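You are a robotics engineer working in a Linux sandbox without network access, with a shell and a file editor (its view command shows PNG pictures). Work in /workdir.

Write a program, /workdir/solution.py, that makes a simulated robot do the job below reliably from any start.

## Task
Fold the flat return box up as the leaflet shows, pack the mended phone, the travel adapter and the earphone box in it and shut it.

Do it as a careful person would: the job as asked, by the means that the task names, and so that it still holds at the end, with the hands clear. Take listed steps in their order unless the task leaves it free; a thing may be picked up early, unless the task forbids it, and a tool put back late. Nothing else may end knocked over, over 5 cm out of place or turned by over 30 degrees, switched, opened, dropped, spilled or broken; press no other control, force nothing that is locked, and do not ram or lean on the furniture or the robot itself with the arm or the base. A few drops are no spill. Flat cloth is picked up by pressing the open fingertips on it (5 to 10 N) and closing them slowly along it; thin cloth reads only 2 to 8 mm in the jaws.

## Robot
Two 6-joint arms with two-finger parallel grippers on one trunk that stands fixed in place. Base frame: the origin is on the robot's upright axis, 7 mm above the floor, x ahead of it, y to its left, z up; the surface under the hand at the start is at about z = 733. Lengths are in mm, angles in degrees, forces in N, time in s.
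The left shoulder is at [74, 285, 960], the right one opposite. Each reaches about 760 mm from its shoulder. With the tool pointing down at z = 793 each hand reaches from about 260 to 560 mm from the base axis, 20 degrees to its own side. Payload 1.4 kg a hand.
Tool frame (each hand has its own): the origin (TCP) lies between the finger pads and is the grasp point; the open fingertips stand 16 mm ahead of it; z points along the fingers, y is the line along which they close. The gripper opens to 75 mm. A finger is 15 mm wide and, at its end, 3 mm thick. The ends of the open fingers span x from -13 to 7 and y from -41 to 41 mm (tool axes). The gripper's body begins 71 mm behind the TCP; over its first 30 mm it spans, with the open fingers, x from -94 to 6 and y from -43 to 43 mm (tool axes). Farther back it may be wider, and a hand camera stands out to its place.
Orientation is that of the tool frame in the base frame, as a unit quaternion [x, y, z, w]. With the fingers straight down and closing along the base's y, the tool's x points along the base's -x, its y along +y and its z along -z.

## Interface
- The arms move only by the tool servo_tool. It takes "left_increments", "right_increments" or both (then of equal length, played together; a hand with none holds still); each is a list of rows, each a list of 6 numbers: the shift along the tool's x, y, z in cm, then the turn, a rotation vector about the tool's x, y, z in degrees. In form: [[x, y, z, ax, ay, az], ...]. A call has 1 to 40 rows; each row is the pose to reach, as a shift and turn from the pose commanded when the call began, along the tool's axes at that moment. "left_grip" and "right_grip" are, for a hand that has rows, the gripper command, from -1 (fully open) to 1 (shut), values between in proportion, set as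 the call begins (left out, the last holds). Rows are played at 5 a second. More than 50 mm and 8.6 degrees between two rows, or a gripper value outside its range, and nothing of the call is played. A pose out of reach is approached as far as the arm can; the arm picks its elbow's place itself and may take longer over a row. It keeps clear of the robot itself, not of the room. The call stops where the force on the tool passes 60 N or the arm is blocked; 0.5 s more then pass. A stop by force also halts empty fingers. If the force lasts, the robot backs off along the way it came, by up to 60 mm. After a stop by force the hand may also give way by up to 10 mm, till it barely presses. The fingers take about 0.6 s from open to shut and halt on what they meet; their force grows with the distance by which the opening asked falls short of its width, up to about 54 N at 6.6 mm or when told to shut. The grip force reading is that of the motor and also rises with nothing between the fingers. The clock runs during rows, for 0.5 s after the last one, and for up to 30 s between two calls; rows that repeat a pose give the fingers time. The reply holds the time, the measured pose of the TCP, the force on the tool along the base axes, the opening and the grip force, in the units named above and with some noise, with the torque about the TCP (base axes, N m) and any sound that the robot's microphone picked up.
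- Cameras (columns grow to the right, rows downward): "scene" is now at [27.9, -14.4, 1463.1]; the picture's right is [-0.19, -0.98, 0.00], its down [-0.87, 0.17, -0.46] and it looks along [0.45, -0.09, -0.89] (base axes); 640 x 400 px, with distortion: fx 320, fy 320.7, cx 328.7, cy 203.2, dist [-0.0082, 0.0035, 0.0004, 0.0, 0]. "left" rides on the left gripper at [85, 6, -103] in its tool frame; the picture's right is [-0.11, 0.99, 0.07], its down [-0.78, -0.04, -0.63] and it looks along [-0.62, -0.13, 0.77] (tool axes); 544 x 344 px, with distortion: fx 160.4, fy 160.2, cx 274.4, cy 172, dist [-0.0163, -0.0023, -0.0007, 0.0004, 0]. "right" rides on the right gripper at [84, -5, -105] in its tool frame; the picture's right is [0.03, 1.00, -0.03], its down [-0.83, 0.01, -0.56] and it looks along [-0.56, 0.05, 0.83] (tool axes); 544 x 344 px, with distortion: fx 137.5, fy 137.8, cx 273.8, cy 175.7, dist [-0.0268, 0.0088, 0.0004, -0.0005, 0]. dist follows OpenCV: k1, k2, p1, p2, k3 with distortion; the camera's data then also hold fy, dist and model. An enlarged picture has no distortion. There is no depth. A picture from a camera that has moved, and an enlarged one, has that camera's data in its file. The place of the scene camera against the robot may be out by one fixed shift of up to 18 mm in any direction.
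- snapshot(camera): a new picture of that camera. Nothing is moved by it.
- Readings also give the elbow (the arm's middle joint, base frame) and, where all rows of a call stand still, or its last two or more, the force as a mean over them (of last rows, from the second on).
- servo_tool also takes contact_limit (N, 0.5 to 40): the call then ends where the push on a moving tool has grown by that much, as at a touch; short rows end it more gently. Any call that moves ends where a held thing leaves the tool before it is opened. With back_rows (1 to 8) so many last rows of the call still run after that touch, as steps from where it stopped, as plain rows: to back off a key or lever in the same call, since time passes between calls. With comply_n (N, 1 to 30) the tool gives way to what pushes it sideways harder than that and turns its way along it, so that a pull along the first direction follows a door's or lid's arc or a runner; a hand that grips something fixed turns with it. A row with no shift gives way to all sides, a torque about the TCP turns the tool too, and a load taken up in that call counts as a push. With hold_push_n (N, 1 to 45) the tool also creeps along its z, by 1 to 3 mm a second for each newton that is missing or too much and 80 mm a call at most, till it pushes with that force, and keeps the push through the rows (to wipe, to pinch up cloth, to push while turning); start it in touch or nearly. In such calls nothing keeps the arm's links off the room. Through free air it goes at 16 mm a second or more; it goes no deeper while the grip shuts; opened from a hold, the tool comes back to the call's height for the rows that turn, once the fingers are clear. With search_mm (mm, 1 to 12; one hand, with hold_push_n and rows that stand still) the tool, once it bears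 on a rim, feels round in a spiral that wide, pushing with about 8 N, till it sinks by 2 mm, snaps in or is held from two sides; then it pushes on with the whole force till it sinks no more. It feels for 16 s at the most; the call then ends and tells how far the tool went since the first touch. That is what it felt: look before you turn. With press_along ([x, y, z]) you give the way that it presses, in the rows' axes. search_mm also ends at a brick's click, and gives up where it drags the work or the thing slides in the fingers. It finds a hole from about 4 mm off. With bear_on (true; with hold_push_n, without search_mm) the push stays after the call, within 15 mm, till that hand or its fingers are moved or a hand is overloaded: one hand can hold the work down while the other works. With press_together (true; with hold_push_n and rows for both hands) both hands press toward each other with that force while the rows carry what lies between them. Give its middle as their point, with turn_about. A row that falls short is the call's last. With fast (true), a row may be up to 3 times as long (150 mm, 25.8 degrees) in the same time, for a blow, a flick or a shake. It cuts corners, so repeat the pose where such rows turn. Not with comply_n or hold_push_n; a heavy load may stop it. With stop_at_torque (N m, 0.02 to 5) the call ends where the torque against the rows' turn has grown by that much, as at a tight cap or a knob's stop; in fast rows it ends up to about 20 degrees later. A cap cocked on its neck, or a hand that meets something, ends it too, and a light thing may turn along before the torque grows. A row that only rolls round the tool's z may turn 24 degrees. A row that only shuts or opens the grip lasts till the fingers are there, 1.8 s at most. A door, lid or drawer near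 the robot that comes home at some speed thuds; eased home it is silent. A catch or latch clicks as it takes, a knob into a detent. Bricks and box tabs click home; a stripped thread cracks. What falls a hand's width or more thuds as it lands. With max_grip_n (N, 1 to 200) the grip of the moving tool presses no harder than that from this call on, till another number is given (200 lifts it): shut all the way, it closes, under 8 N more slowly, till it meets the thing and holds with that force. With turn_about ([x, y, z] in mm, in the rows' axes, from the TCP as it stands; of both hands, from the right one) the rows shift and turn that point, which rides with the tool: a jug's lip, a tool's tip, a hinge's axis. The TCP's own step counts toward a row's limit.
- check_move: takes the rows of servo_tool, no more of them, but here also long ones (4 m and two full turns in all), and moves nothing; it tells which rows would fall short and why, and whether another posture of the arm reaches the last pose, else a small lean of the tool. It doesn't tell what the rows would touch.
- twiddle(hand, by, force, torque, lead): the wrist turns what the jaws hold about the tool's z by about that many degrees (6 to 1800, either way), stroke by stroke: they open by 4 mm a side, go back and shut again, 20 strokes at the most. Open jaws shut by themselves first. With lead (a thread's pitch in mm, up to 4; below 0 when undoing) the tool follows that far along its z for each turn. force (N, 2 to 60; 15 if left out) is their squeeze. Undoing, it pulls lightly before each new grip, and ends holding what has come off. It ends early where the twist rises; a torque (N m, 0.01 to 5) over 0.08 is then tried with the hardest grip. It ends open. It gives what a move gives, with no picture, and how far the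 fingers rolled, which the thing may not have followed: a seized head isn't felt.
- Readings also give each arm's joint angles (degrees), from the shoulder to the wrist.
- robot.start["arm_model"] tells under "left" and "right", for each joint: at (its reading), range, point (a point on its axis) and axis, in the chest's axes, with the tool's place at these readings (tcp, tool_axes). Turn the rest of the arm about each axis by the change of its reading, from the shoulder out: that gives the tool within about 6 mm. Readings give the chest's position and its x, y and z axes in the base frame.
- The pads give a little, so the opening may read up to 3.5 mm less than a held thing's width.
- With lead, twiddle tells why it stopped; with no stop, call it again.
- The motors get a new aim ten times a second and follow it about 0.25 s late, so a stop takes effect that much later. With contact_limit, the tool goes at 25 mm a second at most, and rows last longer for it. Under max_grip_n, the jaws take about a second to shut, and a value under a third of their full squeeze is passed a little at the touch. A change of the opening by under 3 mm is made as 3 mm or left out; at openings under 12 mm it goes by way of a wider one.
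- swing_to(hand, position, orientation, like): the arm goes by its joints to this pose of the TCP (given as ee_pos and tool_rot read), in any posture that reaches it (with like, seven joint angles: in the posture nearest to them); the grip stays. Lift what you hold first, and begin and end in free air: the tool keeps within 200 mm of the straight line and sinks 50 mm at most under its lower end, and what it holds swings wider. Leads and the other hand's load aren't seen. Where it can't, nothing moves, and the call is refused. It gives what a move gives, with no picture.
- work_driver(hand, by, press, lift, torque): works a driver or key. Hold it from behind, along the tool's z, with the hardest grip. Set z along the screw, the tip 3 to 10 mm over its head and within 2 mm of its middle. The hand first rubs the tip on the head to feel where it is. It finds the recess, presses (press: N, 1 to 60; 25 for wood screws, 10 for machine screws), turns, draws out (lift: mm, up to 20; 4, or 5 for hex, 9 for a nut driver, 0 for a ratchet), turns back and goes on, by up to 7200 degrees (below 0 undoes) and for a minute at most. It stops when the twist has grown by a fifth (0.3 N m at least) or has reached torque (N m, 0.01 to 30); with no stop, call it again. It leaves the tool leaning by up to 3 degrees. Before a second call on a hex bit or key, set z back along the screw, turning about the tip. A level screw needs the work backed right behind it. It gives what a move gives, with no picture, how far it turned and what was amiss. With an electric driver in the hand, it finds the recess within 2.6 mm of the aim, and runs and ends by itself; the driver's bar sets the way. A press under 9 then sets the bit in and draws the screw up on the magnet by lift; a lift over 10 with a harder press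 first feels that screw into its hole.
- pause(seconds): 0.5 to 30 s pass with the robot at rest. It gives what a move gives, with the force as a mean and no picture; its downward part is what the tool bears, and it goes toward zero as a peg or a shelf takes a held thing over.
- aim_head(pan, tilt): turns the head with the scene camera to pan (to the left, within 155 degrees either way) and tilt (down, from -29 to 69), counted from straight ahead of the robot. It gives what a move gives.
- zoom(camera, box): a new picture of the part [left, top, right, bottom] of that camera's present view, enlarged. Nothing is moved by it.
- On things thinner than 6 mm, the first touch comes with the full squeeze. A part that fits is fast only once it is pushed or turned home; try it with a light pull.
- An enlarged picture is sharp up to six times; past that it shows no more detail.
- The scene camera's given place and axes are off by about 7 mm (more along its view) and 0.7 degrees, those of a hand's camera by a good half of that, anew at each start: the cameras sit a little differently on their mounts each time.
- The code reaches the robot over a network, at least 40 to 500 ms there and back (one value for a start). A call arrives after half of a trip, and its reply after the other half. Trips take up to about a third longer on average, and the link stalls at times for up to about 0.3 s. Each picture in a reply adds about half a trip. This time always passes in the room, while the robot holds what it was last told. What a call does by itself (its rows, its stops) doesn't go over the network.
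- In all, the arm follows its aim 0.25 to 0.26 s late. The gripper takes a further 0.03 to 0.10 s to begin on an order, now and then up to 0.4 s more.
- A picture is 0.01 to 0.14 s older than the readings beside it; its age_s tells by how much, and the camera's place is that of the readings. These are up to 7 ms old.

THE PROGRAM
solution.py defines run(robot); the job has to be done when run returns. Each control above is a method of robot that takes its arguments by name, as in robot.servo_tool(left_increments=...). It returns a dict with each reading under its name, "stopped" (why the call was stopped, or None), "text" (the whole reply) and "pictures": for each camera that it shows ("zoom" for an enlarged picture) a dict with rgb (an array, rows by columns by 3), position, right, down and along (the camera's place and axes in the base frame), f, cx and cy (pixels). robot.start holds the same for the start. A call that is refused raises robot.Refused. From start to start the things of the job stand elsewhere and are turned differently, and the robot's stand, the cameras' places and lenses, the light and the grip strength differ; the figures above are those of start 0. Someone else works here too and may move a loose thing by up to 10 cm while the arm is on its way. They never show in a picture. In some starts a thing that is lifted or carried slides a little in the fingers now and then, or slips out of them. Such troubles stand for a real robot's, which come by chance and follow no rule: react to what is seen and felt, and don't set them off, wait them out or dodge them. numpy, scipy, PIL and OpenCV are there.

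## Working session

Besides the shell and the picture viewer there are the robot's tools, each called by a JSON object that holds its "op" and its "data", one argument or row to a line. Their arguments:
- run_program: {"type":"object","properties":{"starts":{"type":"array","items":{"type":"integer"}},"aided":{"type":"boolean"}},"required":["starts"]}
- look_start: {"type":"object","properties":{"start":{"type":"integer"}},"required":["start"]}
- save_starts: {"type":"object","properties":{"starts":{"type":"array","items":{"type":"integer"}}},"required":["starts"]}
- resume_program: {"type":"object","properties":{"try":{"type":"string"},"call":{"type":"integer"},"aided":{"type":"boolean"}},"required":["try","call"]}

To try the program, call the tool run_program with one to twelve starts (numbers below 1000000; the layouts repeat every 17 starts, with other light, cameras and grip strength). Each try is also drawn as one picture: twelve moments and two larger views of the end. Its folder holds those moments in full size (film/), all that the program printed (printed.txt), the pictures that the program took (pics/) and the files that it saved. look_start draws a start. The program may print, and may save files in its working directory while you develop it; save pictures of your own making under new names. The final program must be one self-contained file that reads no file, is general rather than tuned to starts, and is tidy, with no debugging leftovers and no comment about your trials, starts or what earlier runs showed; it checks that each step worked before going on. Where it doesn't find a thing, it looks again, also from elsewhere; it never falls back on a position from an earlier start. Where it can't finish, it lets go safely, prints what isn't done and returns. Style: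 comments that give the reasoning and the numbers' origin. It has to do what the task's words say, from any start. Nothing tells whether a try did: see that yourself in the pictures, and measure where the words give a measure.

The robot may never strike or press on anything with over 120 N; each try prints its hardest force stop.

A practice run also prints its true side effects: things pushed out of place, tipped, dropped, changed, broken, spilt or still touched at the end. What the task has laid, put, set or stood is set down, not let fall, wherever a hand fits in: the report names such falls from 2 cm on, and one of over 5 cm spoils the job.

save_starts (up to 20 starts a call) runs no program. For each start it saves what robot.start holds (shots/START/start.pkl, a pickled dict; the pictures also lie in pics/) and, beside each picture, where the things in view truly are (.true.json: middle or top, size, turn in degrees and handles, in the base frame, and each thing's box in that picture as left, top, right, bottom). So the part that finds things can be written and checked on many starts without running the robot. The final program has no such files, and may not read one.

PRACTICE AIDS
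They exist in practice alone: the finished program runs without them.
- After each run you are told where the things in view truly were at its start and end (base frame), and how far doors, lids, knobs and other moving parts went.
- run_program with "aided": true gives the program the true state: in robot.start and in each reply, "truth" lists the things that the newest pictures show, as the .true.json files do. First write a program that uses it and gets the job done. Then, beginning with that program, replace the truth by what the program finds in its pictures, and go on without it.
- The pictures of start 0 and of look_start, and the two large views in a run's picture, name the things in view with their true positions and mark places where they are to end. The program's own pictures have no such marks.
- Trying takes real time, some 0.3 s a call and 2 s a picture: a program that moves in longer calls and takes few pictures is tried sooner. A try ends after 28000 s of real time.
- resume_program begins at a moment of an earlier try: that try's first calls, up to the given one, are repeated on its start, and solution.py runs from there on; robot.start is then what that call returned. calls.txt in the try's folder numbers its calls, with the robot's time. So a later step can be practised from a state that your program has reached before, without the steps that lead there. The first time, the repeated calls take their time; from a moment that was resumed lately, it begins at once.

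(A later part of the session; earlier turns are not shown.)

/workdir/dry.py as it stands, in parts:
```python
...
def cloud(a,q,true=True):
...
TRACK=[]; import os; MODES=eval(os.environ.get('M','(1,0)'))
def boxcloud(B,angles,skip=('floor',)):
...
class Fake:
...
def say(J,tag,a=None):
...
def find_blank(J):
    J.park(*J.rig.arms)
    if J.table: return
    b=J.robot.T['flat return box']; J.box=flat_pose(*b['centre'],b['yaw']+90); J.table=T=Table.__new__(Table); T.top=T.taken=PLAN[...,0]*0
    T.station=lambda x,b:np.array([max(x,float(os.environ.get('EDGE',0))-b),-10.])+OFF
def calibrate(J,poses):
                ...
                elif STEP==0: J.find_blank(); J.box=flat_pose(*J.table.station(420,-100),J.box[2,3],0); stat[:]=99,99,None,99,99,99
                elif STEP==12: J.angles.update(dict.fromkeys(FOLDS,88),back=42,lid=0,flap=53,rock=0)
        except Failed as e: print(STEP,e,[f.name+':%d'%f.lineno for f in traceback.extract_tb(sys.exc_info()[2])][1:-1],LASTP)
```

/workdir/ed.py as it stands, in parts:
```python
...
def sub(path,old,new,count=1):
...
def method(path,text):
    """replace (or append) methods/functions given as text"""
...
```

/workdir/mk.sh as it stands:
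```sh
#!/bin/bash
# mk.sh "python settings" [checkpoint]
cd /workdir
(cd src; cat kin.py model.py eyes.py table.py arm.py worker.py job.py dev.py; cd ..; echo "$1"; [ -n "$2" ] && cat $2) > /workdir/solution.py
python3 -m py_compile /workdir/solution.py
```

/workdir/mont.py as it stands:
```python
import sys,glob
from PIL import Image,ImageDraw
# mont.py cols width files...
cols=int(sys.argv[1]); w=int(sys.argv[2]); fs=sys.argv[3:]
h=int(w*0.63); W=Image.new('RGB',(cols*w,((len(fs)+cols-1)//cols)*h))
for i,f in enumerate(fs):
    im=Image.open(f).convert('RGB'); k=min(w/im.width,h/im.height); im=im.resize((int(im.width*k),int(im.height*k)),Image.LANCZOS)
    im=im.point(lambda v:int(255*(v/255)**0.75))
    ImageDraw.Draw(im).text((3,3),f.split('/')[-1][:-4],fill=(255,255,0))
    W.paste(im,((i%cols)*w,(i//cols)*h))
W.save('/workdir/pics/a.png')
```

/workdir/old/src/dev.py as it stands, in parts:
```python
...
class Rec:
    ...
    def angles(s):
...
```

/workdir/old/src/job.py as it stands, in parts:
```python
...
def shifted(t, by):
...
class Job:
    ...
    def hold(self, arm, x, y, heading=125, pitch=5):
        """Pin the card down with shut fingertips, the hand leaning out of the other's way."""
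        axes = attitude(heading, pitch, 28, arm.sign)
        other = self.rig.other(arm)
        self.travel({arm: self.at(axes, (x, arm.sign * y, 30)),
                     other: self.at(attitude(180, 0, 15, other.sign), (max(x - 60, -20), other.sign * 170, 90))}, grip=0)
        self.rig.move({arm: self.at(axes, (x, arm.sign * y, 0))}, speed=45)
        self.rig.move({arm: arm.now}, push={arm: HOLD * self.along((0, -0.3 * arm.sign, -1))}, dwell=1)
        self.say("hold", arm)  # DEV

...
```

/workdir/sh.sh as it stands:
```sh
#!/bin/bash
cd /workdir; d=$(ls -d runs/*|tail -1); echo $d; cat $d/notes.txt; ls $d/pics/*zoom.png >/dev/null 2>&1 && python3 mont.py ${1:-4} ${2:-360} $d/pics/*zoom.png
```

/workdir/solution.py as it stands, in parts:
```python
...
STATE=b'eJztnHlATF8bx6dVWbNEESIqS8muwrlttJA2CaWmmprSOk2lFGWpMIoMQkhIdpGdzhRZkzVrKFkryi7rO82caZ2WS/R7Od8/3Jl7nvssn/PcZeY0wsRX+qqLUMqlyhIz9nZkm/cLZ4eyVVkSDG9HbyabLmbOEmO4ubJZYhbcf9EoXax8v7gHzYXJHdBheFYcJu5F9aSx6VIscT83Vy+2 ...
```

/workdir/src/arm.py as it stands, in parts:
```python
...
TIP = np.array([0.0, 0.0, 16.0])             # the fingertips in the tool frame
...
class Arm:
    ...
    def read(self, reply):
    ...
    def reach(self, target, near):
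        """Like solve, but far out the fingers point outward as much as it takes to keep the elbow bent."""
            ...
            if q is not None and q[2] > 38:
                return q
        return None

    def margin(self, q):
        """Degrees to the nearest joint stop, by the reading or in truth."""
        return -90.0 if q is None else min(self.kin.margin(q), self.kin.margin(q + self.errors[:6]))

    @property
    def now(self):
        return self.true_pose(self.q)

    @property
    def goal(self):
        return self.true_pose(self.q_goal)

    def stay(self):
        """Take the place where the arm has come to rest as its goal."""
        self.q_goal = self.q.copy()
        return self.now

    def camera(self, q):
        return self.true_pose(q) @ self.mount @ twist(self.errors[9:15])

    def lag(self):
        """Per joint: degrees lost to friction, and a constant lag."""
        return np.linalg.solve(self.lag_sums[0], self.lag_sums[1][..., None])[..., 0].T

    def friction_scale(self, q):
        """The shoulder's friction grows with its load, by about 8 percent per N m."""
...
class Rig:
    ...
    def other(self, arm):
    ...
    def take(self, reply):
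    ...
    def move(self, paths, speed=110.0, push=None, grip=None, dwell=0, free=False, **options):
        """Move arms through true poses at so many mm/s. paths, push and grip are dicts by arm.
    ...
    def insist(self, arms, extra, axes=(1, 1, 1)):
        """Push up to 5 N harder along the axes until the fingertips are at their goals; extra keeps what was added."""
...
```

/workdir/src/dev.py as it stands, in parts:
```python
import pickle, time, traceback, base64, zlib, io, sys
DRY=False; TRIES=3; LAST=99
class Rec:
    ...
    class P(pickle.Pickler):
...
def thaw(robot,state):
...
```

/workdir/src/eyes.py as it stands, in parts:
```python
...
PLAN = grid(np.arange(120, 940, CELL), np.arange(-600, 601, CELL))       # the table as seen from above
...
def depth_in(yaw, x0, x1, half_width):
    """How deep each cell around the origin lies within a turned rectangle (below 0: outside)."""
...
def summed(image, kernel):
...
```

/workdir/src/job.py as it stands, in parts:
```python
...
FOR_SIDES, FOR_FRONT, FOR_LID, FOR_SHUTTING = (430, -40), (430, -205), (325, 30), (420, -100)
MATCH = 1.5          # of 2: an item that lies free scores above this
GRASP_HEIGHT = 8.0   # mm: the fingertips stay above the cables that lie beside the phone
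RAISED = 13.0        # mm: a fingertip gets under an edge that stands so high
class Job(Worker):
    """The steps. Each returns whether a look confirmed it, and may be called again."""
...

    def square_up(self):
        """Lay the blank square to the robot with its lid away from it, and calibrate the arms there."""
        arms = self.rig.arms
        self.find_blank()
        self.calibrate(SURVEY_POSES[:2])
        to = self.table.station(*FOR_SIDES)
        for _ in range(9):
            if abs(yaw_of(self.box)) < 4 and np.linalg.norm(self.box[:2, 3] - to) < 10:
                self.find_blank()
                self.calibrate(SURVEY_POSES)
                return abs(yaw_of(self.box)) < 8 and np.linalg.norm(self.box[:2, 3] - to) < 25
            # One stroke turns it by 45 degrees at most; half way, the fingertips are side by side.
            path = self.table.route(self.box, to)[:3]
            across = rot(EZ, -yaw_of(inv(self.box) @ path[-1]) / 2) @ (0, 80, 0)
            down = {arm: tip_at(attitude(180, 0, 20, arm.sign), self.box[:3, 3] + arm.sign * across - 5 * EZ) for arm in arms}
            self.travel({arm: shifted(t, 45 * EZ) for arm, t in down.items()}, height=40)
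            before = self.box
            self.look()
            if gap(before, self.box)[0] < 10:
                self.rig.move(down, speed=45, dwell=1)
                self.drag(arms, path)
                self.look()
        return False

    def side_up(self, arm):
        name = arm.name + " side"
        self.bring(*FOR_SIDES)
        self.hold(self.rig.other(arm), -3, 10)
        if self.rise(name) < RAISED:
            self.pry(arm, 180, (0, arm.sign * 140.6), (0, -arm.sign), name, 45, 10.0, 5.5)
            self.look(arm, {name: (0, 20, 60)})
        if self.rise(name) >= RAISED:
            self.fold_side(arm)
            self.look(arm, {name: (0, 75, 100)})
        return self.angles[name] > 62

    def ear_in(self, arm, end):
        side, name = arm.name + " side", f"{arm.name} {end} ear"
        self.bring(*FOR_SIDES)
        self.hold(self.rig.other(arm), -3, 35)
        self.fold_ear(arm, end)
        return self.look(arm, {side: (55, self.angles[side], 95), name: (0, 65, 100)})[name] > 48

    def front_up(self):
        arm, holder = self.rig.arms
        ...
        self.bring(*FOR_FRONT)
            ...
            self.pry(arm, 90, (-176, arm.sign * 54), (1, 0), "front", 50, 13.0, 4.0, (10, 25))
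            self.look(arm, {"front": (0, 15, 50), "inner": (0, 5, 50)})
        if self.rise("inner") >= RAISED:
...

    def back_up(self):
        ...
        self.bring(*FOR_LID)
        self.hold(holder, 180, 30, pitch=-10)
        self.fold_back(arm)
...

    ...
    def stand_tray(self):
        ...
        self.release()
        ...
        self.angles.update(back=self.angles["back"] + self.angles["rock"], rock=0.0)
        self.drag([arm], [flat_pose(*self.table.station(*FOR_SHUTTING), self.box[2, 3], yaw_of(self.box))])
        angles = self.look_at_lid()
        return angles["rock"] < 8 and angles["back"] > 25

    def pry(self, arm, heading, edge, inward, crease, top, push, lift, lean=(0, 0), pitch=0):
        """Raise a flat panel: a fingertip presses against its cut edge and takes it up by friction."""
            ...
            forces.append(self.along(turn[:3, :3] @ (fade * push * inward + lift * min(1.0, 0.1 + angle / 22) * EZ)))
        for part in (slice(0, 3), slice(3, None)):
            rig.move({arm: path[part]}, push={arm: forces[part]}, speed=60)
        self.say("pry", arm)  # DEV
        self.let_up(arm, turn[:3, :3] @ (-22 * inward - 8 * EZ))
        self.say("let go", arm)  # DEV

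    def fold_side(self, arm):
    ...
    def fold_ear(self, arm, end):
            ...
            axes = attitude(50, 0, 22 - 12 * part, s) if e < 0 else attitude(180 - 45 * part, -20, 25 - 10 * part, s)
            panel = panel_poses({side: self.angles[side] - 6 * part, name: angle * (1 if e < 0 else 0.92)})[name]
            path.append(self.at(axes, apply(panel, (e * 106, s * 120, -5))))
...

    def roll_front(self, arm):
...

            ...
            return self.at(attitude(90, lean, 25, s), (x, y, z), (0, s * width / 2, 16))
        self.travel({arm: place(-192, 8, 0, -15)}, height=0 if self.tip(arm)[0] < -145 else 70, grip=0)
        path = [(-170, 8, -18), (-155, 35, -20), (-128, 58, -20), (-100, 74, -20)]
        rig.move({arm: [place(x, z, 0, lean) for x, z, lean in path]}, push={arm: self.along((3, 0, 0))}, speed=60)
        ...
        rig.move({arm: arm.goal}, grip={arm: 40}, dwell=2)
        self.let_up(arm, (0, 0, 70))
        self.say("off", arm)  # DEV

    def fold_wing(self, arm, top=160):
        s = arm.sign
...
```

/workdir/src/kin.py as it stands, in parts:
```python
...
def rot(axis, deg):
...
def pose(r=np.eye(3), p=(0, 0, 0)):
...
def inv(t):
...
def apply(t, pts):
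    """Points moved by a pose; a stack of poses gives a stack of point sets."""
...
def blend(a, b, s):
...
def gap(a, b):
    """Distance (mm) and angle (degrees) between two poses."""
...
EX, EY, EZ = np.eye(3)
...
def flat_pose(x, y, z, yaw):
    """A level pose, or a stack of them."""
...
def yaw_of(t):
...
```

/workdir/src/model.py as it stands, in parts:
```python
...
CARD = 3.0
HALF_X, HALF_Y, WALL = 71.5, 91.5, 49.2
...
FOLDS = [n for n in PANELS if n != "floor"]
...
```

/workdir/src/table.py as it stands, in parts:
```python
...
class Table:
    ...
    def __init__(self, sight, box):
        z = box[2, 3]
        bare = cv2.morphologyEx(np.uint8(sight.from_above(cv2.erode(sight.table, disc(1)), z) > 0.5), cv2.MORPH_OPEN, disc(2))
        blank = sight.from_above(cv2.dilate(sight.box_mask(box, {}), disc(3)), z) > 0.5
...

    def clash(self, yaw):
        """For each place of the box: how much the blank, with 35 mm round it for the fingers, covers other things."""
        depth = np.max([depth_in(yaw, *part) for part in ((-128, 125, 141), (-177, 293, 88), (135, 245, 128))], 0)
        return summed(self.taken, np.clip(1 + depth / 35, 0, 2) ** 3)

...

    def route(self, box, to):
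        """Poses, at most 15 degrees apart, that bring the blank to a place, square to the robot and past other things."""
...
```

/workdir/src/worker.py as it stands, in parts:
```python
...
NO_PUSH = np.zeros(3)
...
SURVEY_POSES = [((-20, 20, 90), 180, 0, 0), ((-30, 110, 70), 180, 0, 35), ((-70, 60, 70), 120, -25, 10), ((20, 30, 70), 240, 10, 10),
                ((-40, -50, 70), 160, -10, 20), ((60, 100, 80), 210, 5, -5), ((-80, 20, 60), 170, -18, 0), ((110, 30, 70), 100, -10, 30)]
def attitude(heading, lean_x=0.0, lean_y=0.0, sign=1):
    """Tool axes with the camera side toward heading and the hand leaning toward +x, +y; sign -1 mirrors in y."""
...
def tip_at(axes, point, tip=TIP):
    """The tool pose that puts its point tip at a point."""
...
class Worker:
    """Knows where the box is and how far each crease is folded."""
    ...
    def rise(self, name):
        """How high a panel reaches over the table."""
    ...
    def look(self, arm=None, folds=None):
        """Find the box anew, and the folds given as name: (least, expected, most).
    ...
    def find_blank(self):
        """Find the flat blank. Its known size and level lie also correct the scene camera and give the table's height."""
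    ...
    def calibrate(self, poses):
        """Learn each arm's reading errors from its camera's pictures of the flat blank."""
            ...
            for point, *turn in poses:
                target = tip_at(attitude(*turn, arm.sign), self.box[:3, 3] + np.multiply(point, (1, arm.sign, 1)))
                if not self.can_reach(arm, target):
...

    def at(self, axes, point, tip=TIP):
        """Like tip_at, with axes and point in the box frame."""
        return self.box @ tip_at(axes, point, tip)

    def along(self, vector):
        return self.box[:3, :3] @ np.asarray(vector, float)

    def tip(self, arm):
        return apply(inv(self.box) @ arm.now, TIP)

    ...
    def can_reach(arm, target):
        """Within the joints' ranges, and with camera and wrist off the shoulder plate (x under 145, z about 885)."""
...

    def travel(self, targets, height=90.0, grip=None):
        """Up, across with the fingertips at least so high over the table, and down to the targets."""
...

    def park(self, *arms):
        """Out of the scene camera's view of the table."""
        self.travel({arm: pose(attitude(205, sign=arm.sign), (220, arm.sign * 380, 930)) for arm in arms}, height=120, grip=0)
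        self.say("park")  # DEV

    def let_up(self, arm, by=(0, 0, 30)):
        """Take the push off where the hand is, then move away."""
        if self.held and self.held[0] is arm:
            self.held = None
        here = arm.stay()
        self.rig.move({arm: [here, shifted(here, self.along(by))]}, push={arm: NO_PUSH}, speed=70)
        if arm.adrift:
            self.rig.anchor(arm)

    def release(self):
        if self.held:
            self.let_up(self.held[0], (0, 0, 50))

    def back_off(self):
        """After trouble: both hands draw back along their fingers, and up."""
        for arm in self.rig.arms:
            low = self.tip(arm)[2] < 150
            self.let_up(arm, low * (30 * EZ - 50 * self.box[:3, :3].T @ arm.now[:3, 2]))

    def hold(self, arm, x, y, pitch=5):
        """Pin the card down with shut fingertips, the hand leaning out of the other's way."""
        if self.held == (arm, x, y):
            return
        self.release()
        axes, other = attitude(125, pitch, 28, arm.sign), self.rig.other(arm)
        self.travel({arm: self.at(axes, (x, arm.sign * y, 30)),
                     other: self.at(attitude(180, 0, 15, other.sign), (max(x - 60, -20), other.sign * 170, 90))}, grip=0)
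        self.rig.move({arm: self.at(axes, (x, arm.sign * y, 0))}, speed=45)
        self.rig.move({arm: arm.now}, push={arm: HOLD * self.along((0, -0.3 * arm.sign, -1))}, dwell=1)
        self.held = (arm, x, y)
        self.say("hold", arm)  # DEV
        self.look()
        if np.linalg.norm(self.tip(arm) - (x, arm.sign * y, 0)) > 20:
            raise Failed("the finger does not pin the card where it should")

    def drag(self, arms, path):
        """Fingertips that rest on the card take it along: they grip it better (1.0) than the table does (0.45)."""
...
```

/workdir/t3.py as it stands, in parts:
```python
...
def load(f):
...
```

{"op": "resume_program", "data": {
  "try": "048_start21",
  "call": 125,
  "aided": true
}}

```text
start 21: the program ran to its end; ended at 295 s after 44 calls; force stops 0; side effects: none; picture: runs/049_start21/film.png
truly, at the start (base frame, mm): flat return box middle [418.0, -38.0, 739.0], turned -88.0 degrees; mended phone middle [517.0, 209.0, 746.0], turned -16.0 degrees; flat return box inside top [419.0, -38.0, 741.0], turned -88.0 degrees; travel adapter middle [469.0, -274.0, 749.0], turned 77.0 degrees; earphone box middle [380.0, -263.0, 748.0], turned -22.0 degrees; flat return box left front ear middle [316.0, 74.0, 739.0], turned to -0.0 degrees (shut 90.0, open 0.0); flat return box inner wall middle [266.0, -43.0, 739.0], turned to -0.0 degrees (shut 90.0, open 0.0); flat return box wall top middle [294.0, -42.0, 739.0], turned to -0.0 degrees (shut 90.0, open 0.0); flat return box front wall middle [322.0, -41.0, 739.0], turned to -0.0 degrees (shut 90.0, open 0.0); flat return box left side middle [414.0, 78.0, 739.0], turned to 0.0 degrees (shut 90.0, open 0.0); flat return box right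 front ear middle [324.0, -157.0, 739.0], turned to -0.0 degrees (shut 90.0, open 0.0); flat return box right side middle [422.0, -154.0, 739.0], turned to 0.0 degrees (shut 90.0, open 0.0); flat return box left back ear middle [509.0, 81.0, 739.0], turned to 0.0 degrees (shut 90.0, open 0.0); blue charging lead middle [332.0, 285.0, 740.0]; narrow blue plug middle [436.0, 229.0, 742.0], turned -77.0 degrees; flat return box back wall middle [514.0, -35.0, 739.0], turned to -0.0 degrees (shut 90.0, open 0.0)
truly, at the end (base frame, mm): flat return box middle [441.0, -33.0, 739.0], turned -87.0 degrees; mended phone middle [517.0, 209.0, 746.0], turned -16.0 degrees; flat return box inside top [442.0, -33.0, 741.0], turned -87.0 degrees; travel adapter middle [469.0, -274.0, 749.0], turned 77.0 degrees; earphone box middle [380.0, -263.0, 748.0], turned -22.0 degrees; flat return box right side middle [446.0, -149.0, 739.0], turned to 0.0 degrees (shut 90.0, open 0.0); flat return box right front ear middle [349.0, -153.0, 739.0], turned to 0.0 degrees (shut 90.0, open 0.0); flat return box front wall middle [344.0, -37.0, 739.0], turned to 0.0 degrees (shut 90.0, open 0.0); flat return box wall top middle [317.0, -39.0, 739.0], turned to -0.0 degrees (shut 90.0, open 0.0); flat return box right back ear middle [542.0, -144.0, 739.0], turned to 0.0 degrees (shut 90.0, open 0.0); flat return box back wall middle [537.0, -28.0, 739.0], turned to 0.0 degrees (shut 90.0, open 0.0); flat return box inner wall middle [289.0, -40.0, 739.0], turned to -0.0 degrees (shut 90.0, open 0.0); flat return box left side middle [435.0, 83.0, 739.0], turned to 0.1 degrees (shut 90.0, open 0.0); flat return box left front ear middle [338.0, 78.0, 739.0], turned to 0.0 degrees (shut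 90.0, open 0.0); flat return box right lid wing middle [636.0, -129.0, 739.0], turned to 0.0 degrees (shut 90.0, open 0.0); blue charging lead middle [332.0, 285.0, 740.0]
truly, parts that move: flat return box left front ear turns from 90 (shut) to 0 (open) degrees: -0 at the start, -0 to -0 on the way, 0 at the end; flat return box inner wall turns from 90 (shut) to 0 (open) degrees: -0 at the start, -0 to -0 on the way, -0 at the end; flat return box wall top turns from 90 (shut) to 0 (open) degrees: -0 at the start, -0 to -0 on the way, -0 at the end; flat return box front wall turns from 90 (shut) to 0 (open) degrees: -0 at the start, -0 to 0.1 on the way, 0 at the end; flat return box left side turns from 90 (shut) to 0 (open) degrees: 0 at the start, 0 to 0.1 on the way, 0.1 at the end; flat return box right front ear turns from 90 (shut) to 0 (open) degrees: -0 at the start, -0 to -0 on the way, 0 at the end; flat return box right side turns from 90 (shut) to 0 (open) degrees: 0 at the start, 0 to 0 on the way, 0 at the end; flat return box left back ear turns from 90 (shut) to 0 (open) degrees: 0 at the start, 0 to 0 on the way, 0 at the end
```

```bash
cd /workdir && ./sh.sh
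```

```text
runs/049_start21
129 0 7 tip 1,-31,0 box -1,-4 F [1.7,3.4,4.7]
131 0 7 tip -1,20,0 box 1,1 F [-1.0,-5.1,12.3]
133 0 20 tip 4,-39,0 box 0,-2 F [1.0,6.3,14.8]
135 0 20 tip -3,9,-1 box 0,0 F [0.2,-10.9,31.5]
140 0 7 tip 4,-27,1 box 0,-4 F [1.5,4.0,5.4]
142 0 7 tip -3,15,0 box 0,1 F [-0.8,-5.5,10.3]
144 0 20 tip 5,-20,0 box 0,-2 F [-1.1,6.8,15.3]
146 0 20 tip -2,10,0 box 0,0 F [1.4,-7.6,25.6]
151 50 7 tip 3,-25,2 box 0,-2 F [1.2,4.3,6.4]
153 50 7 tip 0,21,-2 box 1,3 F [-0.9,-5.7,8.7]
155 50 20 tip 4,-18,3 box 1,-7 F [-1.2,8.7,16.0]
157 50 20 tip -2,11,-3 box 0,0 F [0.6,-9.6,25.3]
162 50 7 tip -1,-30,1 box -1,-6 F [0.8,2.9,5.4]
164 50 7 tip 2,18,0 box 0,0 F [-1.4,-5.4,12.6]
166 50 20 tip -4,-40,0 box 0,-3 F [2.2,5.6,13.9]
168 50 20 tip -2,12,-3 box 0,0 F [-2.0,-9.4,30.5]
```

```bash
cd /workdir && PYTHONPATH=. python3 - <<'E'
from ed import *
import re
s=open('src/table.py').read(); s=s[:s.index('    def route(')].rstrip()+'\n'; open('src/table.py','w').write(s)
sub('src/table.py','(-177, 293, 88)','(-177, 268, 88)')
method('src/table.py','''
    def station(self, x, borne, yaw=0):
        """The clear place nearest to x ahead, with the point so far beyond the box's middle (borne) over the table."""
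        off_top = summed(1 - self.top, depth_in(0, borne - 3, borne + 3, 70) > 0)
        cost = self.clash(yaw) + 100 * off_top + ((PLAN[..., 0] - x) / 2) ** 2 + ((PLAN[..., 1] + 5) / 8) ** 2
        return flat_pose(*PLAN[np.unravel_index(cost.argmin(), cost.shape)][:2], self.z, yaw)

    def room(self, point):
        """How far a point is from other things and from the table's rim."""
        return np.linalg.norm(PLAN[self.taken | (self.top == 0)][:, :2] - point[:2], axis=1).min()
''')
sub('src/table.py','        z = box[2, 3]\n','        self.z = z = box[2, 3]\n')
s=open('src/worker.py').read(); s=re.sub(r'    def drag\(.*?\n\n(?=    def)','',s,count=1,flags=re.S); open('src/worker.py','w').write(s)
sub('src/worker.py','''    def at(self, axes''','''    @property
    def facing(self):
        """1 if the lid points away from the robot, -1 if the box lies the other way round."""
        return 1 if self.box[0, 0] >= 0 else -1

    @property
    def frame(self):
        """The box frame, turned half round if need be: the two sides are alike either way."""
        return self.box @ np.diag([self.facing, self.facing, 1, 1])

    def side_of(self, arm):
        return "left side" if arm.sign == self.facing else "right side"

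    def at(self, axes''')
sub('src/worker.py','return self.box @ tip_at(','return self.frame @ tip_at(')
sub('src/worker.py','return self.box[:3, :3] @ np','return self.frame[:3, :3] @ np')
sub('src/worker.py','apply(inv(self.box) @ arm.now, TIP)','apply(inv(self.frame) @ arm.now, TIP)')
method('src/worker.py','''
    def park(self, *arms):
        """Out of the scene camera's view of the table, by a way that keeps each hand off its own upper arm."""
        parked = {arm: pose(attitude(195, sign=arm.sign), (250, arm.sign * 375, 930)) for arm in arms}
        paths = {}
        for arm, target in parked.items():
            if gap(arm.goal, target)[0] > 30:
                up = self.raised(arm.goal, 120)
                paths[arm] = [up, shifted(blend(up, target, 0.4), max(0.0, 340 - up[0, 3]) * EX), target]
        self.rig.move(paths, speed=180, push=dict.fromkeys(arms, NO_PUSH), grip=dict.fromkeys(arms, 0))
        self.say("park")  # DEV

    def travel(self, targets, height=90.0, grip=None):
        """Up, across with the fingertips at least so high over the table, and down to the targets."""
        paths = {arm: [self.raised(arm.goal, height), self.raised(target, height), target] for arm, target in targets.items()}
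        self.rig.move(paths, speed=160, push=dict.fromkeys(targets, NO_PUSH),
                      grip=None if grip is None else dict.fromkeys(targets, grip), dwell=1)

    def back_off(self):
        """After trouble: both hands let go and draw back upward, a hand near the trunk first away from it."""
        self.rig.move({arm: arm.stay() for arm in self.rig.arms}, push=dict.fromkeys(self.rig.arms, NO_PUSH),
                      grip={arm: max(20, arm.width) for arm in self.rig.arms}, dwell=3, max_grip_n=200)
        for arm in self.rig.arms:
            self.rig.move({arm: shifted(arm.goal, np.multiply(arm.goal[0, 3] < 280, (20, 0, 15)))})
            self.let_up(arm, (0, 0, np.clip(200 - self.tip(arm)[2], 0, 70)))

    def bring(self, x, borne):
        """Carry the box by a raised side to the place for the next step, unless it is there."""
        for _ in range(4):
            # A box that lies the wrong way round takes two turns: the wrist rolls 130 degrees.
            to = self.table.station(x, borne, 0 if self.facing > 0 else -50)
            if self.is_at(to, 12, 25, 6):
                return
            arm = self.rig.left if -90 < yaw_of(self.box) < -15 else self.rig.right
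            angle = self.angles[self.side_of(arm)]
            grasp = self.at(attitude(180, 0, 90 - angle, arm.sign), self.on_side(arm, angle, 29, 0))
            self.release()
            self.park(self.rig.other(arm))
            self.travel({arm: shifted(grasp, 35 * EZ)}, grip=40)
            self.rig.move({arm: grasp}, speed=60, dwell=1)
            self.rig.move({arm: grasp}, grip={arm: 0}, dwell=5, max_grip_n=20)
            self.say("pinch", arm)  # DEV
            # It turns about the middle of the whole sheet, and then high enough to pass over the items.
            middle, held = pose(p=(58, 0, 0)), inv(self.box) @ arm.now
            lift = (38 if gap(self.box, to)[1] > 20 else 6) * EZ
            path = [shifted(blend(self.box @ middle, to @ middle, s) @ inv(middle) @ held, lift) for s in np.linspace(0, 1, 7)]
            self.box = to
            self.rig.move({arm: path + [to @ held]}, speed=70, dwell=1)
            self.say("brought", arm)  # DEV
            self.rig.move({arm: arm.goal}, grip={arm: 30}, dwell=3, max_grip_n=200)
            self.park(arm)
            self.look(None, {name: (0, self.angles[name], 100) for name in FOLDS if "side" in name})
''')
sub('src/worker.py','''    def travel(''','''    def is_at(self, place, within_x, within_y, within_yaw):
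        off = inv(place) @ self.box
        return abs(off[0, 3]) < within_x and abs(off[1, 3]) < within_y and abs(yaw_of(off)) < within_yaw

    @staticmethod
    def on_side(arm, angle, radius, outside=3.0, x=0.0, crease=HALF_Y):
        """A point of a side or wing on the arm's side of the box, folded up by an angle."""
        return (x, arm.sign * crease, CARD / 2) + rot(EX, arm.sign * angle) @ (0, arm.sign * radius, -outside)

    def raised(self, tool, height):
        return shifted(tool, EZ * max(0.0, self.box[2, 3] + height - apply(tool, TIP)[2]))

    def travel(''')
method('src/job.py','''
    def square_up(self):
        """Lay the blank square to the robot, and calibrate the arms there."""
        self.find_blank()
        to = self.table.station(*FOR_SIDES, 0 if self.facing > 0 else 180)
        if not self.is_at(to, 15, 15, 7):
            self.calibrate(SURVEY_POSES[:3])
            for _ in range(4):
                if not self.is_at(to, 12, 12, 5):
                    self.shove(to)
            self.find_blank()
        self.calibrate(SURVEY_POSES)
        return self.is_at(to, 25, 25, 10)

    def shove(self, to):
        """Move the blank between two fingertips at its side edges: from above, they may grip it less than the table does."""
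        rig, arms = self.rig, self.rig.arms

        def beside(arm, x, y=155, z=0):
            return self.at(attitude(180, 0, 3, arm.sign), (x, arm.sign * y, z))

        def merit(x):
            return min(min(30, self.table.room(beside(arm, x)[:3, 3])) * self.can_reach(arm, beside(arm, x)) for arm in arms) - abs(x) / 20
        x, before = max(range(-80, 81, 20), key=merit), self.box
        self.travel({arm: beside(arm, x, z=40) for arm in arms}, height=40)
        self.look()
        if self.is_at(before, 8, 8, 4):
            rig.move({arm: beside(arm, x, z=-6) for arm in arms}, speed=45, dwell=1)
            squeeze = {arm: np.array([0, -8.0 * arm.sign, -5.0]) for arm in arms}
            rig.move({arm: [arm.stay(), beside(arm, x, 143, self.tip(arm)[2])] for arm in arms},
                     push={arm: [-6 * EZ, self.along(squeeze[arm])] for arm in arms}, speed=25, dwell=1)
            self.say("squeeze", arms[0]); self.say("squeeze", arms[1])  # DEV
            motion = [blend(self.box, to, s) @ inv(self.box) for s in np.linspace(0.1, 1, 10)]
            rig.move({arm: [m @ arm.goal for m in motion] for arm in arms},
                     push={arm: [m[:3, :3] @ self.along(squeeze[arm]) for m in motion] for arm in arms}, speed=45, dwell=1)
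            self.box = to
            rig.insist(arms, dict.fromkeys(arms, NO_PUSH), (1, 1, 0))
            self.say("shoved", arms[0]); self.say("shoved", arms[1])  # DEV
            rig.move({arm: [shifted(arm.stay(), self.along((0, y * arm.sign, z))) for y, z in ((0, 0), (8, 8), (12, 45))] for arm in arms},
                     push=dict.fromkeys(arms, NO_PUSH), speed=60)
            self.look()

    def side_up(self, arm):
        name = self.side_of(arm)
        self.hold(self.rig.other(arm), -3, 30)
        if self.rise(name) < RAISED:
            self.pry(arm, 180, (0, arm.sign * 140.6), (0, -arm.sign), arm.name + " side", 45, 16.0, 5.0)
            self.look(arm, {name: (0, 20, 60)})
        if self.rise(name) >= RAISED:
            self.fold_side(arm)
            self.look(arm, {name: (0, 88, 110)})
        return self.angles[name] > 75

    def fold_side(self, arm):
        s = arm.sign

        def place(angle, radius=31.0):
            return self.at(attitude(180, 0, np.clip(65 - 0.3 * angle, 20, 35), s), self.on_side(arm, angle, radius))
        self.travel({arm: place(9, 62)}, height=0)
        steps = [(12, 42, 0, 0), (25, 35, 4, 3), (45, 31, 3, 5), (70, 30, 1, 6), (95, 30, 1, 6), (120, 30, 1, 6.5), (150, 30, 1, 7)]
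        self.rig.move({arm: [place(a, r) for a, r, _, _ in steps]},
                      push={arm: [self.along(rot(EX, s * a) @ (0, -s * inward, turning)) for a, _, inward, turning in steps]}, speed=45)
        self.say("side", arm)  # DEV
        self.rig.take(self.robot.pause(seconds=10))
        self.rig.move({arm: [place(120), place(85), place(55, 35), place(40, 60)]}, push={arm: NO_PUSH}, speed=70)
''')
sub('src/job.py','self.hold(self.rig.other(arm), -3, 35)','self.hold(self.rig.other(arm), -3, 30)')
sub('src/job.py','name: angle * (1 if e < 0 else 0.92)','name: angle * 0.9')
sub('src/job.py','side: self.angles[side] - 6 * part','side: min(self.angles[side], 92) - 3 * part')
sub('src/job.py','{side: (55, self.angles[side], 95), name: (0, 65, 100)}','{side: (55, self.angles[side], 105), name: (0, 78, 105)}')
sub('src/job.py','''        self.drag([arm], [flat_pose(*self.table.station(*FOR_SHUTTING), self.box[2, 3], yaw_of(self.box))])
''','''        self.let_up(arm, (0, 0, 70))
        self.look(arm, {"back": (0, 42, 95)})
        self.bring(*FOR_SHUTTING)
''')
sub('src/job.py','place(-192, 8, 0, -15)','place(-190, 8, 0, -5)')
sub('src/job.py','[(-170, 8, -18), (-155, 35, -20),','[(-170, 8, -10), (-155, 35, -15),')
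sub('src/job.py','''        for part in (slice(0, 3), slice(3, None)):
            rig.move({arm: path[part]}, push={arm: forces[part]}, speed=60)
''','''        for part in (slice(0, 3), slice(3, None)):
            if FINE:  # DEV
                for p, f in zip(path[part], forces[part]): rig.move({arm: p}, push={arm: f}, speed=60); self.say("fine", arm)  # DEV
                continue  # DEV
            rig.move({arm: path[part]}, push={arm: forces[part]}, speed=60)
''')
sub('src/job.py','"inner": (0, 5, 50)','"top": (0, 15, 50)')
sub('src/dev.py','DRY=False;','DRY=FINE=False;')
sub('dry.py',"T.station=lambda x,b:np.array([max(x,float(os.environ.get('EDGE',0))-b),-10.])+OFF","T.station=lambda x,b,yaw=0:flat_pose(*(np.array([max(x,float(os.environ.get('EDGE',0))-b),-10.])+OFF),J.box[2,3],yaw); T.room=lambda p:40")
E
cat > sh.sh <<'E'
#!/bin/bash
# sh.sh [regex of tags to hide] : notes of the latest run
cd /workdir; n=$(ls runs|tail -1|cut -c1-3)
for d in runs/${n}_*; do echo $d; grep -vE "^[0-9]+  (park *$|look 0.0[0-9] [-0-9,]* *$|${1:-zzz})" $d/notes.txt | cut -c1-160; done
E
./mk.sh "LAST=7"; (python3 dry.py "range(13)" 10 | grep -v 'pinch box\|brought box' ; OFF=-8,-50 python3 dry.py "(7,)" 4) & python3 dry.py "(0,)" 0 1 2 3 5 6 7 8 9 11 12 13 14 15 16 | tr '\n' ';' | sed 's/layout/\n/g' | grep -v '^ *[0-9]*;$' > /tmp/o.txt; wait; cat /tmp/o.txt
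```

```text
layout 10
  2 hold box 2
  2 open box 1
  2 pry wrists 11 box 1
  2 let go box 1
  2 side box 1
  3 park box 1
layout 4

 1;  poses 2 3;  poses 2 3;
 9;  0 park margin 5 ('left', [41.0, 10.0, 87.0, 83.0, 90.0, 40.0]);
 14;  poses 2 3;  poses 2 3;Traceback (most recent call last):
  File "/workdir/dry.py", line 97, in <module>
    if STEP in which: f(*a)
                      ~^^^^
  File "<string>", line 1081, in ear_in
  File "<string>", line 1027, in bring
  File "<string>", line 747, in move
  File "/workdir/dry.py", line 42, in play
    for a,w in (grips or {}).items(): a.width=w if o.get('max_grip_n',200)==200 else ITEM.size[1]
                                                                                     ^^^^
NameError: name 'ITEM' is not defined. Did you mean: 'Item'?
Traceback (most recent call last):
  File "/workdir/dry.py", line 98, in <module>
    elif STEP==0: J.find_blank(); J.box=flat_pose(*J.table.station(420,-100),J.box[2,3],0); stat[:]=99,99,None,99,99,99
                                        ~~~~~~~~~^^^^^^^^^^^^^^^^^^^^^^^^^^^^^^^^^^^^^^^^^
TypeError: flat_pose() takes 4 positional arguments but 6 were given
```

```bash
cd /workdir && PYTHONPATH=. python3 - <<'E'
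from ed import *
sub('dry.py','flat_pose(*J.table.station(420,-100),J.box[2,3],0)','J.table.station(420,-100)')
sub('dry.py','else ITEM.size[1]',"else 3 if o['max_grip_n']==20 else ITEM.size[1]")
sub('dry.py',"                elif STEP==12:","                elif STEP in(1,2): J.angles[a[0].name+' side']=90\n                elif STEP in(3,4,5,6): J.angles[f'{a[0].name} {a[1]} ear']=85\n                elif STEP==7: J.angles.update(front=90,top=81,inner=98)\n                elif STEP==12:")
sub('src/worker.py','def hold(self, arm, x, y, pitch=5):','def hold(self, arm, x, y, pitch=5, heading=125):')
sub('src/worker.py','attitude(125, pitch, 28, arm.sign)','attitude(heading, pitch, 28, arm.sign)')
s=open('src/job.py').read().replace('(arm), -3, 30)','(arm), *HP)'); open('src/job.py','w').write(s)
E
for hp in "-3,20,5,125" "-3,30,5,100" "-3,24,5,110" "-15,28,0,100"; do ./mk.sh "HP=$hp"; echo $hp; python3 dry.py "(1,2,3,4,5,6)" 4 | grep -v 'free\|layout' | tr '\n' ';'; echo; done
```

```text
-3,20,5,125
  1 pry hands 14;  1 side hands 12;  2 pry wrists 9;  2 side hands 16 wrists 10;  4 ear hands 2 wrists 2;  5 ear wrists 6;  6 ear hands 2;
-3,30,5,100
  2 pry wrists 14;  3 ear hands 9;  4 ear hands 2 wrists 2;  5 ear hands 9 wrists 4;  6 ear hands 2;
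-3,24,5,110
  2 pry wrists 10;  2 side wrists 12;  3 ear hands 8 wrists 15;  4 ear hands 1 wrists 1;  5 ear wrists 3;  6 ear hands 1;
-15,28,0,100
  2 pry wrists 15;  3 ear hands 5 wrists 7;  4 ear hands 4 wrists 8;  5 ear hands 5 wrists 3;  6 ear hands 4;
```

```bash
cd /workdir && cat > scan.py <<'E'
import sys; sys.argv=['x']; __name__='m'
exec(open('/workdir/dry.py').read()); Worker.say=lambda *a:0
J=Job(Fake(4)); J.find_blank(); J.box=J.table.station(430,0); T={}
_h=Worker.hold
for STEP,(what,f,*a) in list(enumerate(J.steps()))[1:7]:
    Worker.hold=lambda J,*a,**k:(_h(J,*a,**k),TRACK.clear())
    f(*a); i=1 if a[0].sign>0 else 2; P=[]
    for t in TRACK: a[0].width=t[i][1]; P.append(np.vstack(cloud(a[0],t[i][0])))
    T[STEP]=(J.rig.other(a[0]),cKDTree(np.vstack(P)))
B=cKDTree(boxcloud(J.box,{'left side':90,'right side':90})); B2=cKDTree(boxcloud(J.box,J.angles)); R=[]
for x,y,pitch,head,lean in product((-25,-3,20),(10,20,30,40),(-10,5,20),(100,125,150,180),(20,28,35)):
    c=[]
    for k,(h,tr) in T.items():
        h.width=0; q=h.reach(J.at(attitude(head,pitch,lean,h.sign),(x,h.sign*y,3)),h.q_goal); P=np.vstack(cloud(h,q))
        c.append(tr.query(P,distance_upper_bound=40)[0].min().clip(0,40))
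        if k==1:
            b=min(B.query(P)[0].min(),B2.query(P)[0].min())
            if b<3: break
    else: R.append((c,b,x,y,pitch,head,lean))
for sel in ([0,1],[2,4],[3,5],[2,3,4,5]):
    print(sel)
    for r in sorted(R,key=lambda r:-min(np.array(r[0])[sel]))[:4]: print(np.int32(r[0]),int(r[1]),r[2:])
E
time python3 scan.py
```

```text
[0, 1]
[40 40 12  4  4  7] 14 (-25, 10, -10, 180, 20)
[40 40 20 13 14 13] 4 (-25, 10, -10, 180, 28)
[40 40 18 10  3 10] 6 (-25, 20, -10, 180, 20)
[40 40 25 19 23 19] 3 (-25, 20, -10, 180, 28)
[2, 4]
[36 36 40  2 40  2] 3 (-3, 30, 20, 100, 35)
[30 30 40  3 40  1] 3 (20, 10, 5, 150, 35)
[29 29 40  1 40  1] 3 (20, 20, 5, 125, 35)
[40 40 40  6 40  7] 3 (20, 40, 5, 100, 35)
[3, 5]
[40 40  3 27  3 27] 5 (-25, 40, -10, 100, 35)
[40 40 32 26 32 26] 3 (-25, 30, -10, 180, 28)
[40 40 29 22 21 22] 4 (-25, 40, -10, 180, 20)
[40 40 37 20 27 20] 4 (-3, 40, -10, 180, 20)
[2, 3, 4, 5]
[40 40 32 26 32 26] 3 (-25, 30, -10, 180, 28)
[40 40 29 22 21 22] 4 (-25, 40, -10, 180, 20)
[40 40 37 20 27 20] 4 (-3, 40, -10, 180, 20)
[40 40 25 19 23 19] 3 (-25, 20, -10, 180, 28)
real	0m25.204s
user	0m25.266s
sys	0m0.092s
```

```bash
cd /workdir && sed -i 's/if b<3: break/if b<8: break/; s/product((-25,-3,20),(10,20,30,40),(-10,5,20),(100,125,150,180),(20,28,35))/product((-35,-20,-3),(10,20,30,40),(-15,-5,5),(125,160,180,205),(6,13,20,28))/; s/(\[0,1\],\[2,4\],\[3,5\],\[2,3,4,5\])/([2,4],[3,5],[0,1,2,3,4,5])/' scan.py && python3 scan.py
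```

```text
[2, 4]
[40 40 26 12 19 19] 8 (-20, 30, -5, 180, 20)
[17 17 35  3 19  2] 9 (-3, 20, 5, 125, 28)
[40 40 21  9 18 15] 9 (-3, 40, -5, 180, 13)
[17 17 39  0 17  2] 10 (-3, 40, 5, 125, 20)
[3, 5]
[40 40 13 21  5 21] 11 (-35, 40, -15, 180, 13)
[29 29  5 19  5 19] 11 (-20, 30, -15, 125, 28)
[40 40  0 19  0 21] 8 (-35, 20, -15, 205, 13)
[27 27  1 19  2 19] 10 (-35, 20, -15, 125, 28)
[0, 1, 2, 3, 4, 5]
[40 40 22 15 13 21] 9 (-35, 30, -5, 180, 20)
[40 40 26 12 19 19] 8 (-20, 30, -5, 180, 20)
[40 40 21  9 18 15] 9 (-3, 40, -5, 180, 13)
[40 40 21 10  7 16] 12 (-20, 40, -5, 180, 13)
```

```bash
cd /workdir && PYTHONPATH=. python3 - <<'E'
from ed import *
sub('src/worker.py','def hold(self, arm, x, y, pitch=5, heading=125):','def hold(self, arm, x, y, *turn):')
sub('src/worker.py','attitude(heading, pitch, 28, arm.sign)','attitude(*turn, arm.sign)')
s=open('src/job.py').read().replace('*HP)','*PIN_FOR_SIDES)').replace('18, 28)','*PIN_FOR_FRONT)').replace('180, 30, pitch=-10)','*PIN_ON_LID)'); open('src/job.py','w').write(s)
sub('src/job.py','MATCH = 1.5 ','''# Where the other hand pins the card meanwhile (x, y, heading, leans), clear of the working hand and the raised panels.
PIN_FOR_SIDES, PIN_FOR_FRONT, PIN_ON_LID = (-22, 32, 180, -7, 20), (18, 22, 125, 5, 26), (180, 30, 125, -10, 28)
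MATCH = 1.5 ''')
sub('src/job.py','(0, arm.sign * 140.6)','(-15, arm.sign * 140.6)')
E
./mk.sh "LAST=7"; python3 dry.py "range(13)" 10 | grep -v 'pinch box\|brought box' ; ./mk.sh "LAST=11; FINE=True" runs/048_start21/ck_01_125.txt
```

```text
layout 10Traceback (most recent call last):
  File "/workdir/dry.py", line 97, in <module>
    if STEP in which: f(*a)
                      ~^^^^
  File "<string>", line 1083, in ear_in
  File "<string>", line 1024, in bring
  File "<string>", line 973, in park
  File "<string>", line 747, in move
  File "/workdir/dry.py", line 43, in play
    n=max(map(len,aims.values()))
ValueError: max() iterable argument is empty
```

{"op": "resume_program", "data": {
  "try": "048_start21",
  "call": 125,
  "aided": true
}}

```text
start 21: the program ran to its end; ended at 321 s after 57 calls; force stops 0; side effects: none; picture: runs/050_start21/film.png
truly, at the start (base frame, mm): flat return box middle [418.0, -38.0, 739.0], turned -88.0 degrees; mended phone middle [517.0, 209.0, 746.0], turned -16.0 degrees; flat return box inside top [419.0, -38.0, 741.0], turned -88.0 degrees; travel adapter middle [469.0, -274.0, 749.0], turned 77.0 degrees; earphone box middle [380.0, -263.0, 748.0], turned -22.0 degrees; flat return box left front ear middle [316.0, 74.0, 739.0], turned to -0.0 degrees (shut 90.0, open 0.0); flat return box inner wall middle [266.0, -43.0, 739.0], turned to -0.0 degrees (shut 90.0, open 0.0); flat return box wall top middle [294.0, -42.0, 739.0], turned to -0.0 degrees (shut 90.0, open 0.0); flat return box front wall middle [322.0, -41.0, 739.0], turned to -0.0 degrees (shut 90.0, open 0.0); flat return box left side middle [414.0, 78.0, 739.0], turned to 0.0 degrees (shut 90.0, open 0.0);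 flat return box right front ear middle [324.0, -157.0, 739.0], turned to -0.0 degrees (shut 90.0, open 0.0); flat return box right side middle [422.0, -154.0, 739.0], turned to 0.0 degrees (shut 90.0, open 0.0); flat return box left back ear middle [509.0, 81.0, 739.0], turned to 0.0 degrees (shut 90.0, open 0.0); blue charging lead middle [332.0, 285.0, 740.0]; narrow blue plug middle [436.0, 229.0, 742.0], turned -77.0 degrees; flat return box back wall middle [514.0, -35.0, 739.0], turned to -0.0 degrees (shut 90.0, open 0.0)
truly, at the end (base frame, mm): flat return box middle [439.0, -6.0, 739.0], turned -90.0 degrees; mended phone middle [517.0, 209.0, 746.0], turned -16.0 degrees; flat return box inside top [440.0, -6.0, 741.0], turned -90.0 degrees; travel adapter middle [469.0, -274.0, 749.0], turned 77.0 degrees; earphone box middle [380.0, -263.0, 748.0], turned -22.0 degrees; blue charging lead middle [332.0, 285.0, 740.0]; green charging lead middle [353.0, 463.0, 740.0]; narrow green plug middle [426.0, 401.0, 742.0], turned -122.0 degrees; wide blue plug middle [431.0, 330.0, 742.0], turned -89.0 degrees; wide green plug middle [474.0, 462.0, 742.0], turned -86.0 degrees; narrow blue plug middle [436.0, 229.0, 742.0], turned -77.0 degrees; flat return box right front ear middle [341.0, -122.0, 739.0], turned to 0.0 degrees (shut 90.0, open 0.0); flat return box left front ear middle [341.0, 96.0, 762.0], turned to -0.6 degrees (shut 90.0, open 0.0); flat return box right side middle [439.0, -122.0, 739.0], turned to 0.0 degrees (shut 90.0, open 0.0); flat return box left side middle [438.0, 96.0, 762.0], turned to 66.4 degrees (shut 90.0, open 0.0); charger switch middle [601.0, 519.0, 801.0], slid to 0.0 (shut 0.0, open 14.0)
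truly, parts that move: flat return box left front ear turns from 90 (shut) to 0 (open) degrees: -0 at the start, -10.8 to -0 on the way, -0.6 at the end; flat return box inner wall turns from 90 (shut) to 0 (open) degrees: -0 at the start, -0 to -0 on the way, -0 at the end; flat return box wall top turns from 90 (shut) to 0 (open) degrees: -0 at the start, -0 to -0 on the way, -0 at the end; flat return box front wall turns from 90 (shut) to 0 (open) degrees: -0 at the start, -0 to 0.1 on the way, 0 at the end; flat return box left side turns from 90 (shut) to 0 (open) degrees: 0 at the start, 0 to 139.7 on the way, 66.4 at the end; flat return box right front ear turns from 90 (shut) to 0 (open) degrees: -0 at the start, -0 to -0 on the way, 0 at the end; flat return box right side turns from 90 (shut) to 0 (open) degrees: 0 at the start, 0 to 0 on the way, 0 at the end; flat return box left back ear turns from 90 (shut) to 0 (open) degrees: 0 at the start, -10.8 to 0 on the way, -0.6 at the end
```

```bash
cd /workdir && ./sh.sh "ear free|let go" | awk '/ fine /{k++; if(k>8||k==1)next} !/ fine /{k=0} 1' | sed 's/ w1[34]//; s/  fine//'
```

```text
runs/050_start21
125  # 1 side_up 428,-13,0
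128  hold r -29,-34,-2 F 2,-9,29 
133  open l -16,149,-3 F -3,6,12 
135 l -17,145,-2 F 2,13,1 
136 l -18,145,-2 F 3,14,0 
137 l -17,145,-2 F 0,14,-1 
138 l -17,144,1 F 1,14,-1 ls=3 
139 l -17,144,5 F 1,14,-1 ls=9 
140 l -17,143,8 F 0,13,-2 ls=13 
141 l -17,143,12 F 0,13,-1 ls=17 
145  pry l -13,106,33 F 0,0,-1 
148  look 0.03 1,0,0 ls 12/13
148 AGAIN side_up it did not hold
152  open l -16,149,-3 F -1,6,10 
154 l -17,145,2 F 1,16,3 ls=18 
155 l -18,144,4 F 0,15,3 ls=21 
156 l -17,141,11 F 0,15,5 ls=30 
157 l -17,138,15 F -2,14,4 ls=36 
158 l -16,112,33 F -1,5,5 ls=76 
159 l -10,70,39 F -1,3,0 ls=111 
160 l -10,70,39 F -1,3,0 
164  pry l -8,81,42 F -2,2,0 
167  look 0.03 1,-1,0 ls 60/60
169  side l 2,60,26 F -2,4,10 ls=138 lfe=-4 lbe=-4 
173  look 0.01 1,-1,0 ls 67/66
173 AGAIN side_up it did not hold
175  side l 5,58,27 F -3,4,10 
179  look 0.01 1,0,0 ls 67/66
179 AGAIN side_up it did not hold
179 GAVE UP 1 folding the left side up
181  park ls=66 lfe=-1 lbe=-1 
182  end 
```

```bash
cd /workdir && grep -h "ear\|side" runs/019*/notes.txt | cut -c1-170 | head -12; cat runs/031*/notes.txt | cut -c1-150
```

```text
[18] side l -7,75,17 F -3,6,5 w0 lbe=-1 lfe=-1 ls=135  
[20] side free l -2,140,37 F 1,0,-1 w0 ls=80  
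[22] ear l -43,74,38 F -2,-0,0 w0 lfe=143  
[24] ear free l -111,94,29 F 2,0,-1 w0 lfe=83 ls=76  
[26] ear l 46,73,36 F 3,-1,1 w0 lbe=150 ls=83  
[28] ear free l 103,91,28 F -0,0,0 w0 lbe=87 ls=77  
[42] side r -5,-73,19 F -3,-4,6 w0 rbe=-1 rfe=-1 rs=135  
[44] side free r 0,-140,37 F 0,-0,-0 w0 rs=80 BOX 0,-2,0,0,0 
[46] ear r -43,-75,37 F -2,-0,0 w0 rfe=144 rs=79  
[48] ear free r -111,-93,29 F 2,1,-0 w0 ls=80 rfe=81 rs=73 BOX 1,-2,0,0,0 
[50] ear r 48,-73,37 F 2,1,1 w0 rbe=152 rs=81 BOX 1,-3,0,0,0 
[52] ear free r 106,-90,30 F -0,-0,-0 w0 rbe=88 rs=76 BOX 1,-4,0,0,0 
[3] before left [0.8, 1.4, -1.1] [1.5, 0.3, 0.3]
[5] before right [-5.2, -1.4, -7.8] [-5.1, -2.5, -6.9]
[6] every row is in reach
[7] 363.4 None head pan, tilt: [-3.2, 60.7] [0.9, 0.2, 3.3]
[8] 364.4 None head pan, tilt: [-3.2, 60.7] [-4.0, -4.1, -2.8]
[10] after left [-0.1, 0.7, -2.2] [-0.6, -0.7, -0.0]
[12] after right [-0.0, -1.0, -1.6] [0.0, -2.3, -0.6]
[13] CHECKPOINT tray
```

```bash
cd /workdir && grep -l click runs/0[23]*/notes.txt; cat $(grep -l click runs/0[23]*/notes.txt | tail -1) | cut -c1-150 | head -24; cat > exp/f2.py <<'E'
def main(robot):
    J,_=thaw(robot,STATE); J.look(); J.front_up()
E
python3 - <<'E'
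import pickle,numpy as np
for n,k,r,i in pickle.load(open('/workdir/runs/048_start21/log.pkl','rb')):
    if 250<=i<=260:
        T={t['name'][16:]:t.get('now') for t in r['truth']}; print(i,np.int32(r['left_force']),[T.get(k) for k in('front wall','wall top','inner wall','left side','left front ear','right front ear')])
E
```

```text
runs/030_start4/notes.txt
[2] front up l -96,57,75 F -3,1,2 w0 fw=38 iw=10 lbe=83 lfe=83 ls=80 rbe=82 rfe=81 rs=81 wt=63  
[13] roll l -64,55,20 F -2,1,9 w10 fw=90 iw=110 lfe=90 ls=88 rfe=90 rs=88 wt=68  
[16] above r -75,-55,59 F -1,0,0 w0 wt=69  
[18] press r -74,-56,50 F -0,-3,17 w0 wt=70  
[19] press r -76,-58,48 F 0,-2,27 w0 iw=103 ls=89 rs=89 wt=77  
[20] press r -78,-60,43 F -2,-2,34 w0 iw=100 wt=80  heard: click, click
[21] press r -78,-61,42 F 2,-1,48 w0 iw=99 wt=81  
[23] pressed r -83,-63,65 F -0,-1,-1 w0 iw=98 wt=82  
[26] off l -68,55,88 F -0,1,-2 w39 wt=81  
[28] CHECKPOINT tray
250 [-2  0  0] [63.2, 29.3, 5.1, 79.4, 82.8, 84.2]
251 [-2  0  0] [74.0, 26.8, 4.5, 78.9, 85.5, 84.8]
252 [-2  1  0] [85.9, 26.7, 4.4, 78.8, 88.6, 88.4]
253 [-3  0  1] [92.1, 31.9, 7.0, 78.8, 99.7, 98.3]
254 [-3  0  2] [93.5, 45.6, 12.2, 78.8, 107.7, 105.7]
255 [-5  1  8] [93.5, 46.9, 26.1, 79.2, 108.4, 108.9]
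256 [-6  2 12] [93.2, 33.3, 53.4, 79.8, 106.8, 107.3]
257 [-9  4 20] [92.7, 23.5, 69.0, 80.1, 104.8, 105.3]
258 [-11   5  26] [92.6, 25.1, 69.6, 81.1, 105.3, 105.5]
259 [-9  6 26] [92.5, 33.9, 60.2, 81.9, 106.9, 107.1]
260 [-7  1 20] [92.7, 46.1, 43.6, 82.4, 109.7, 109.7]
```

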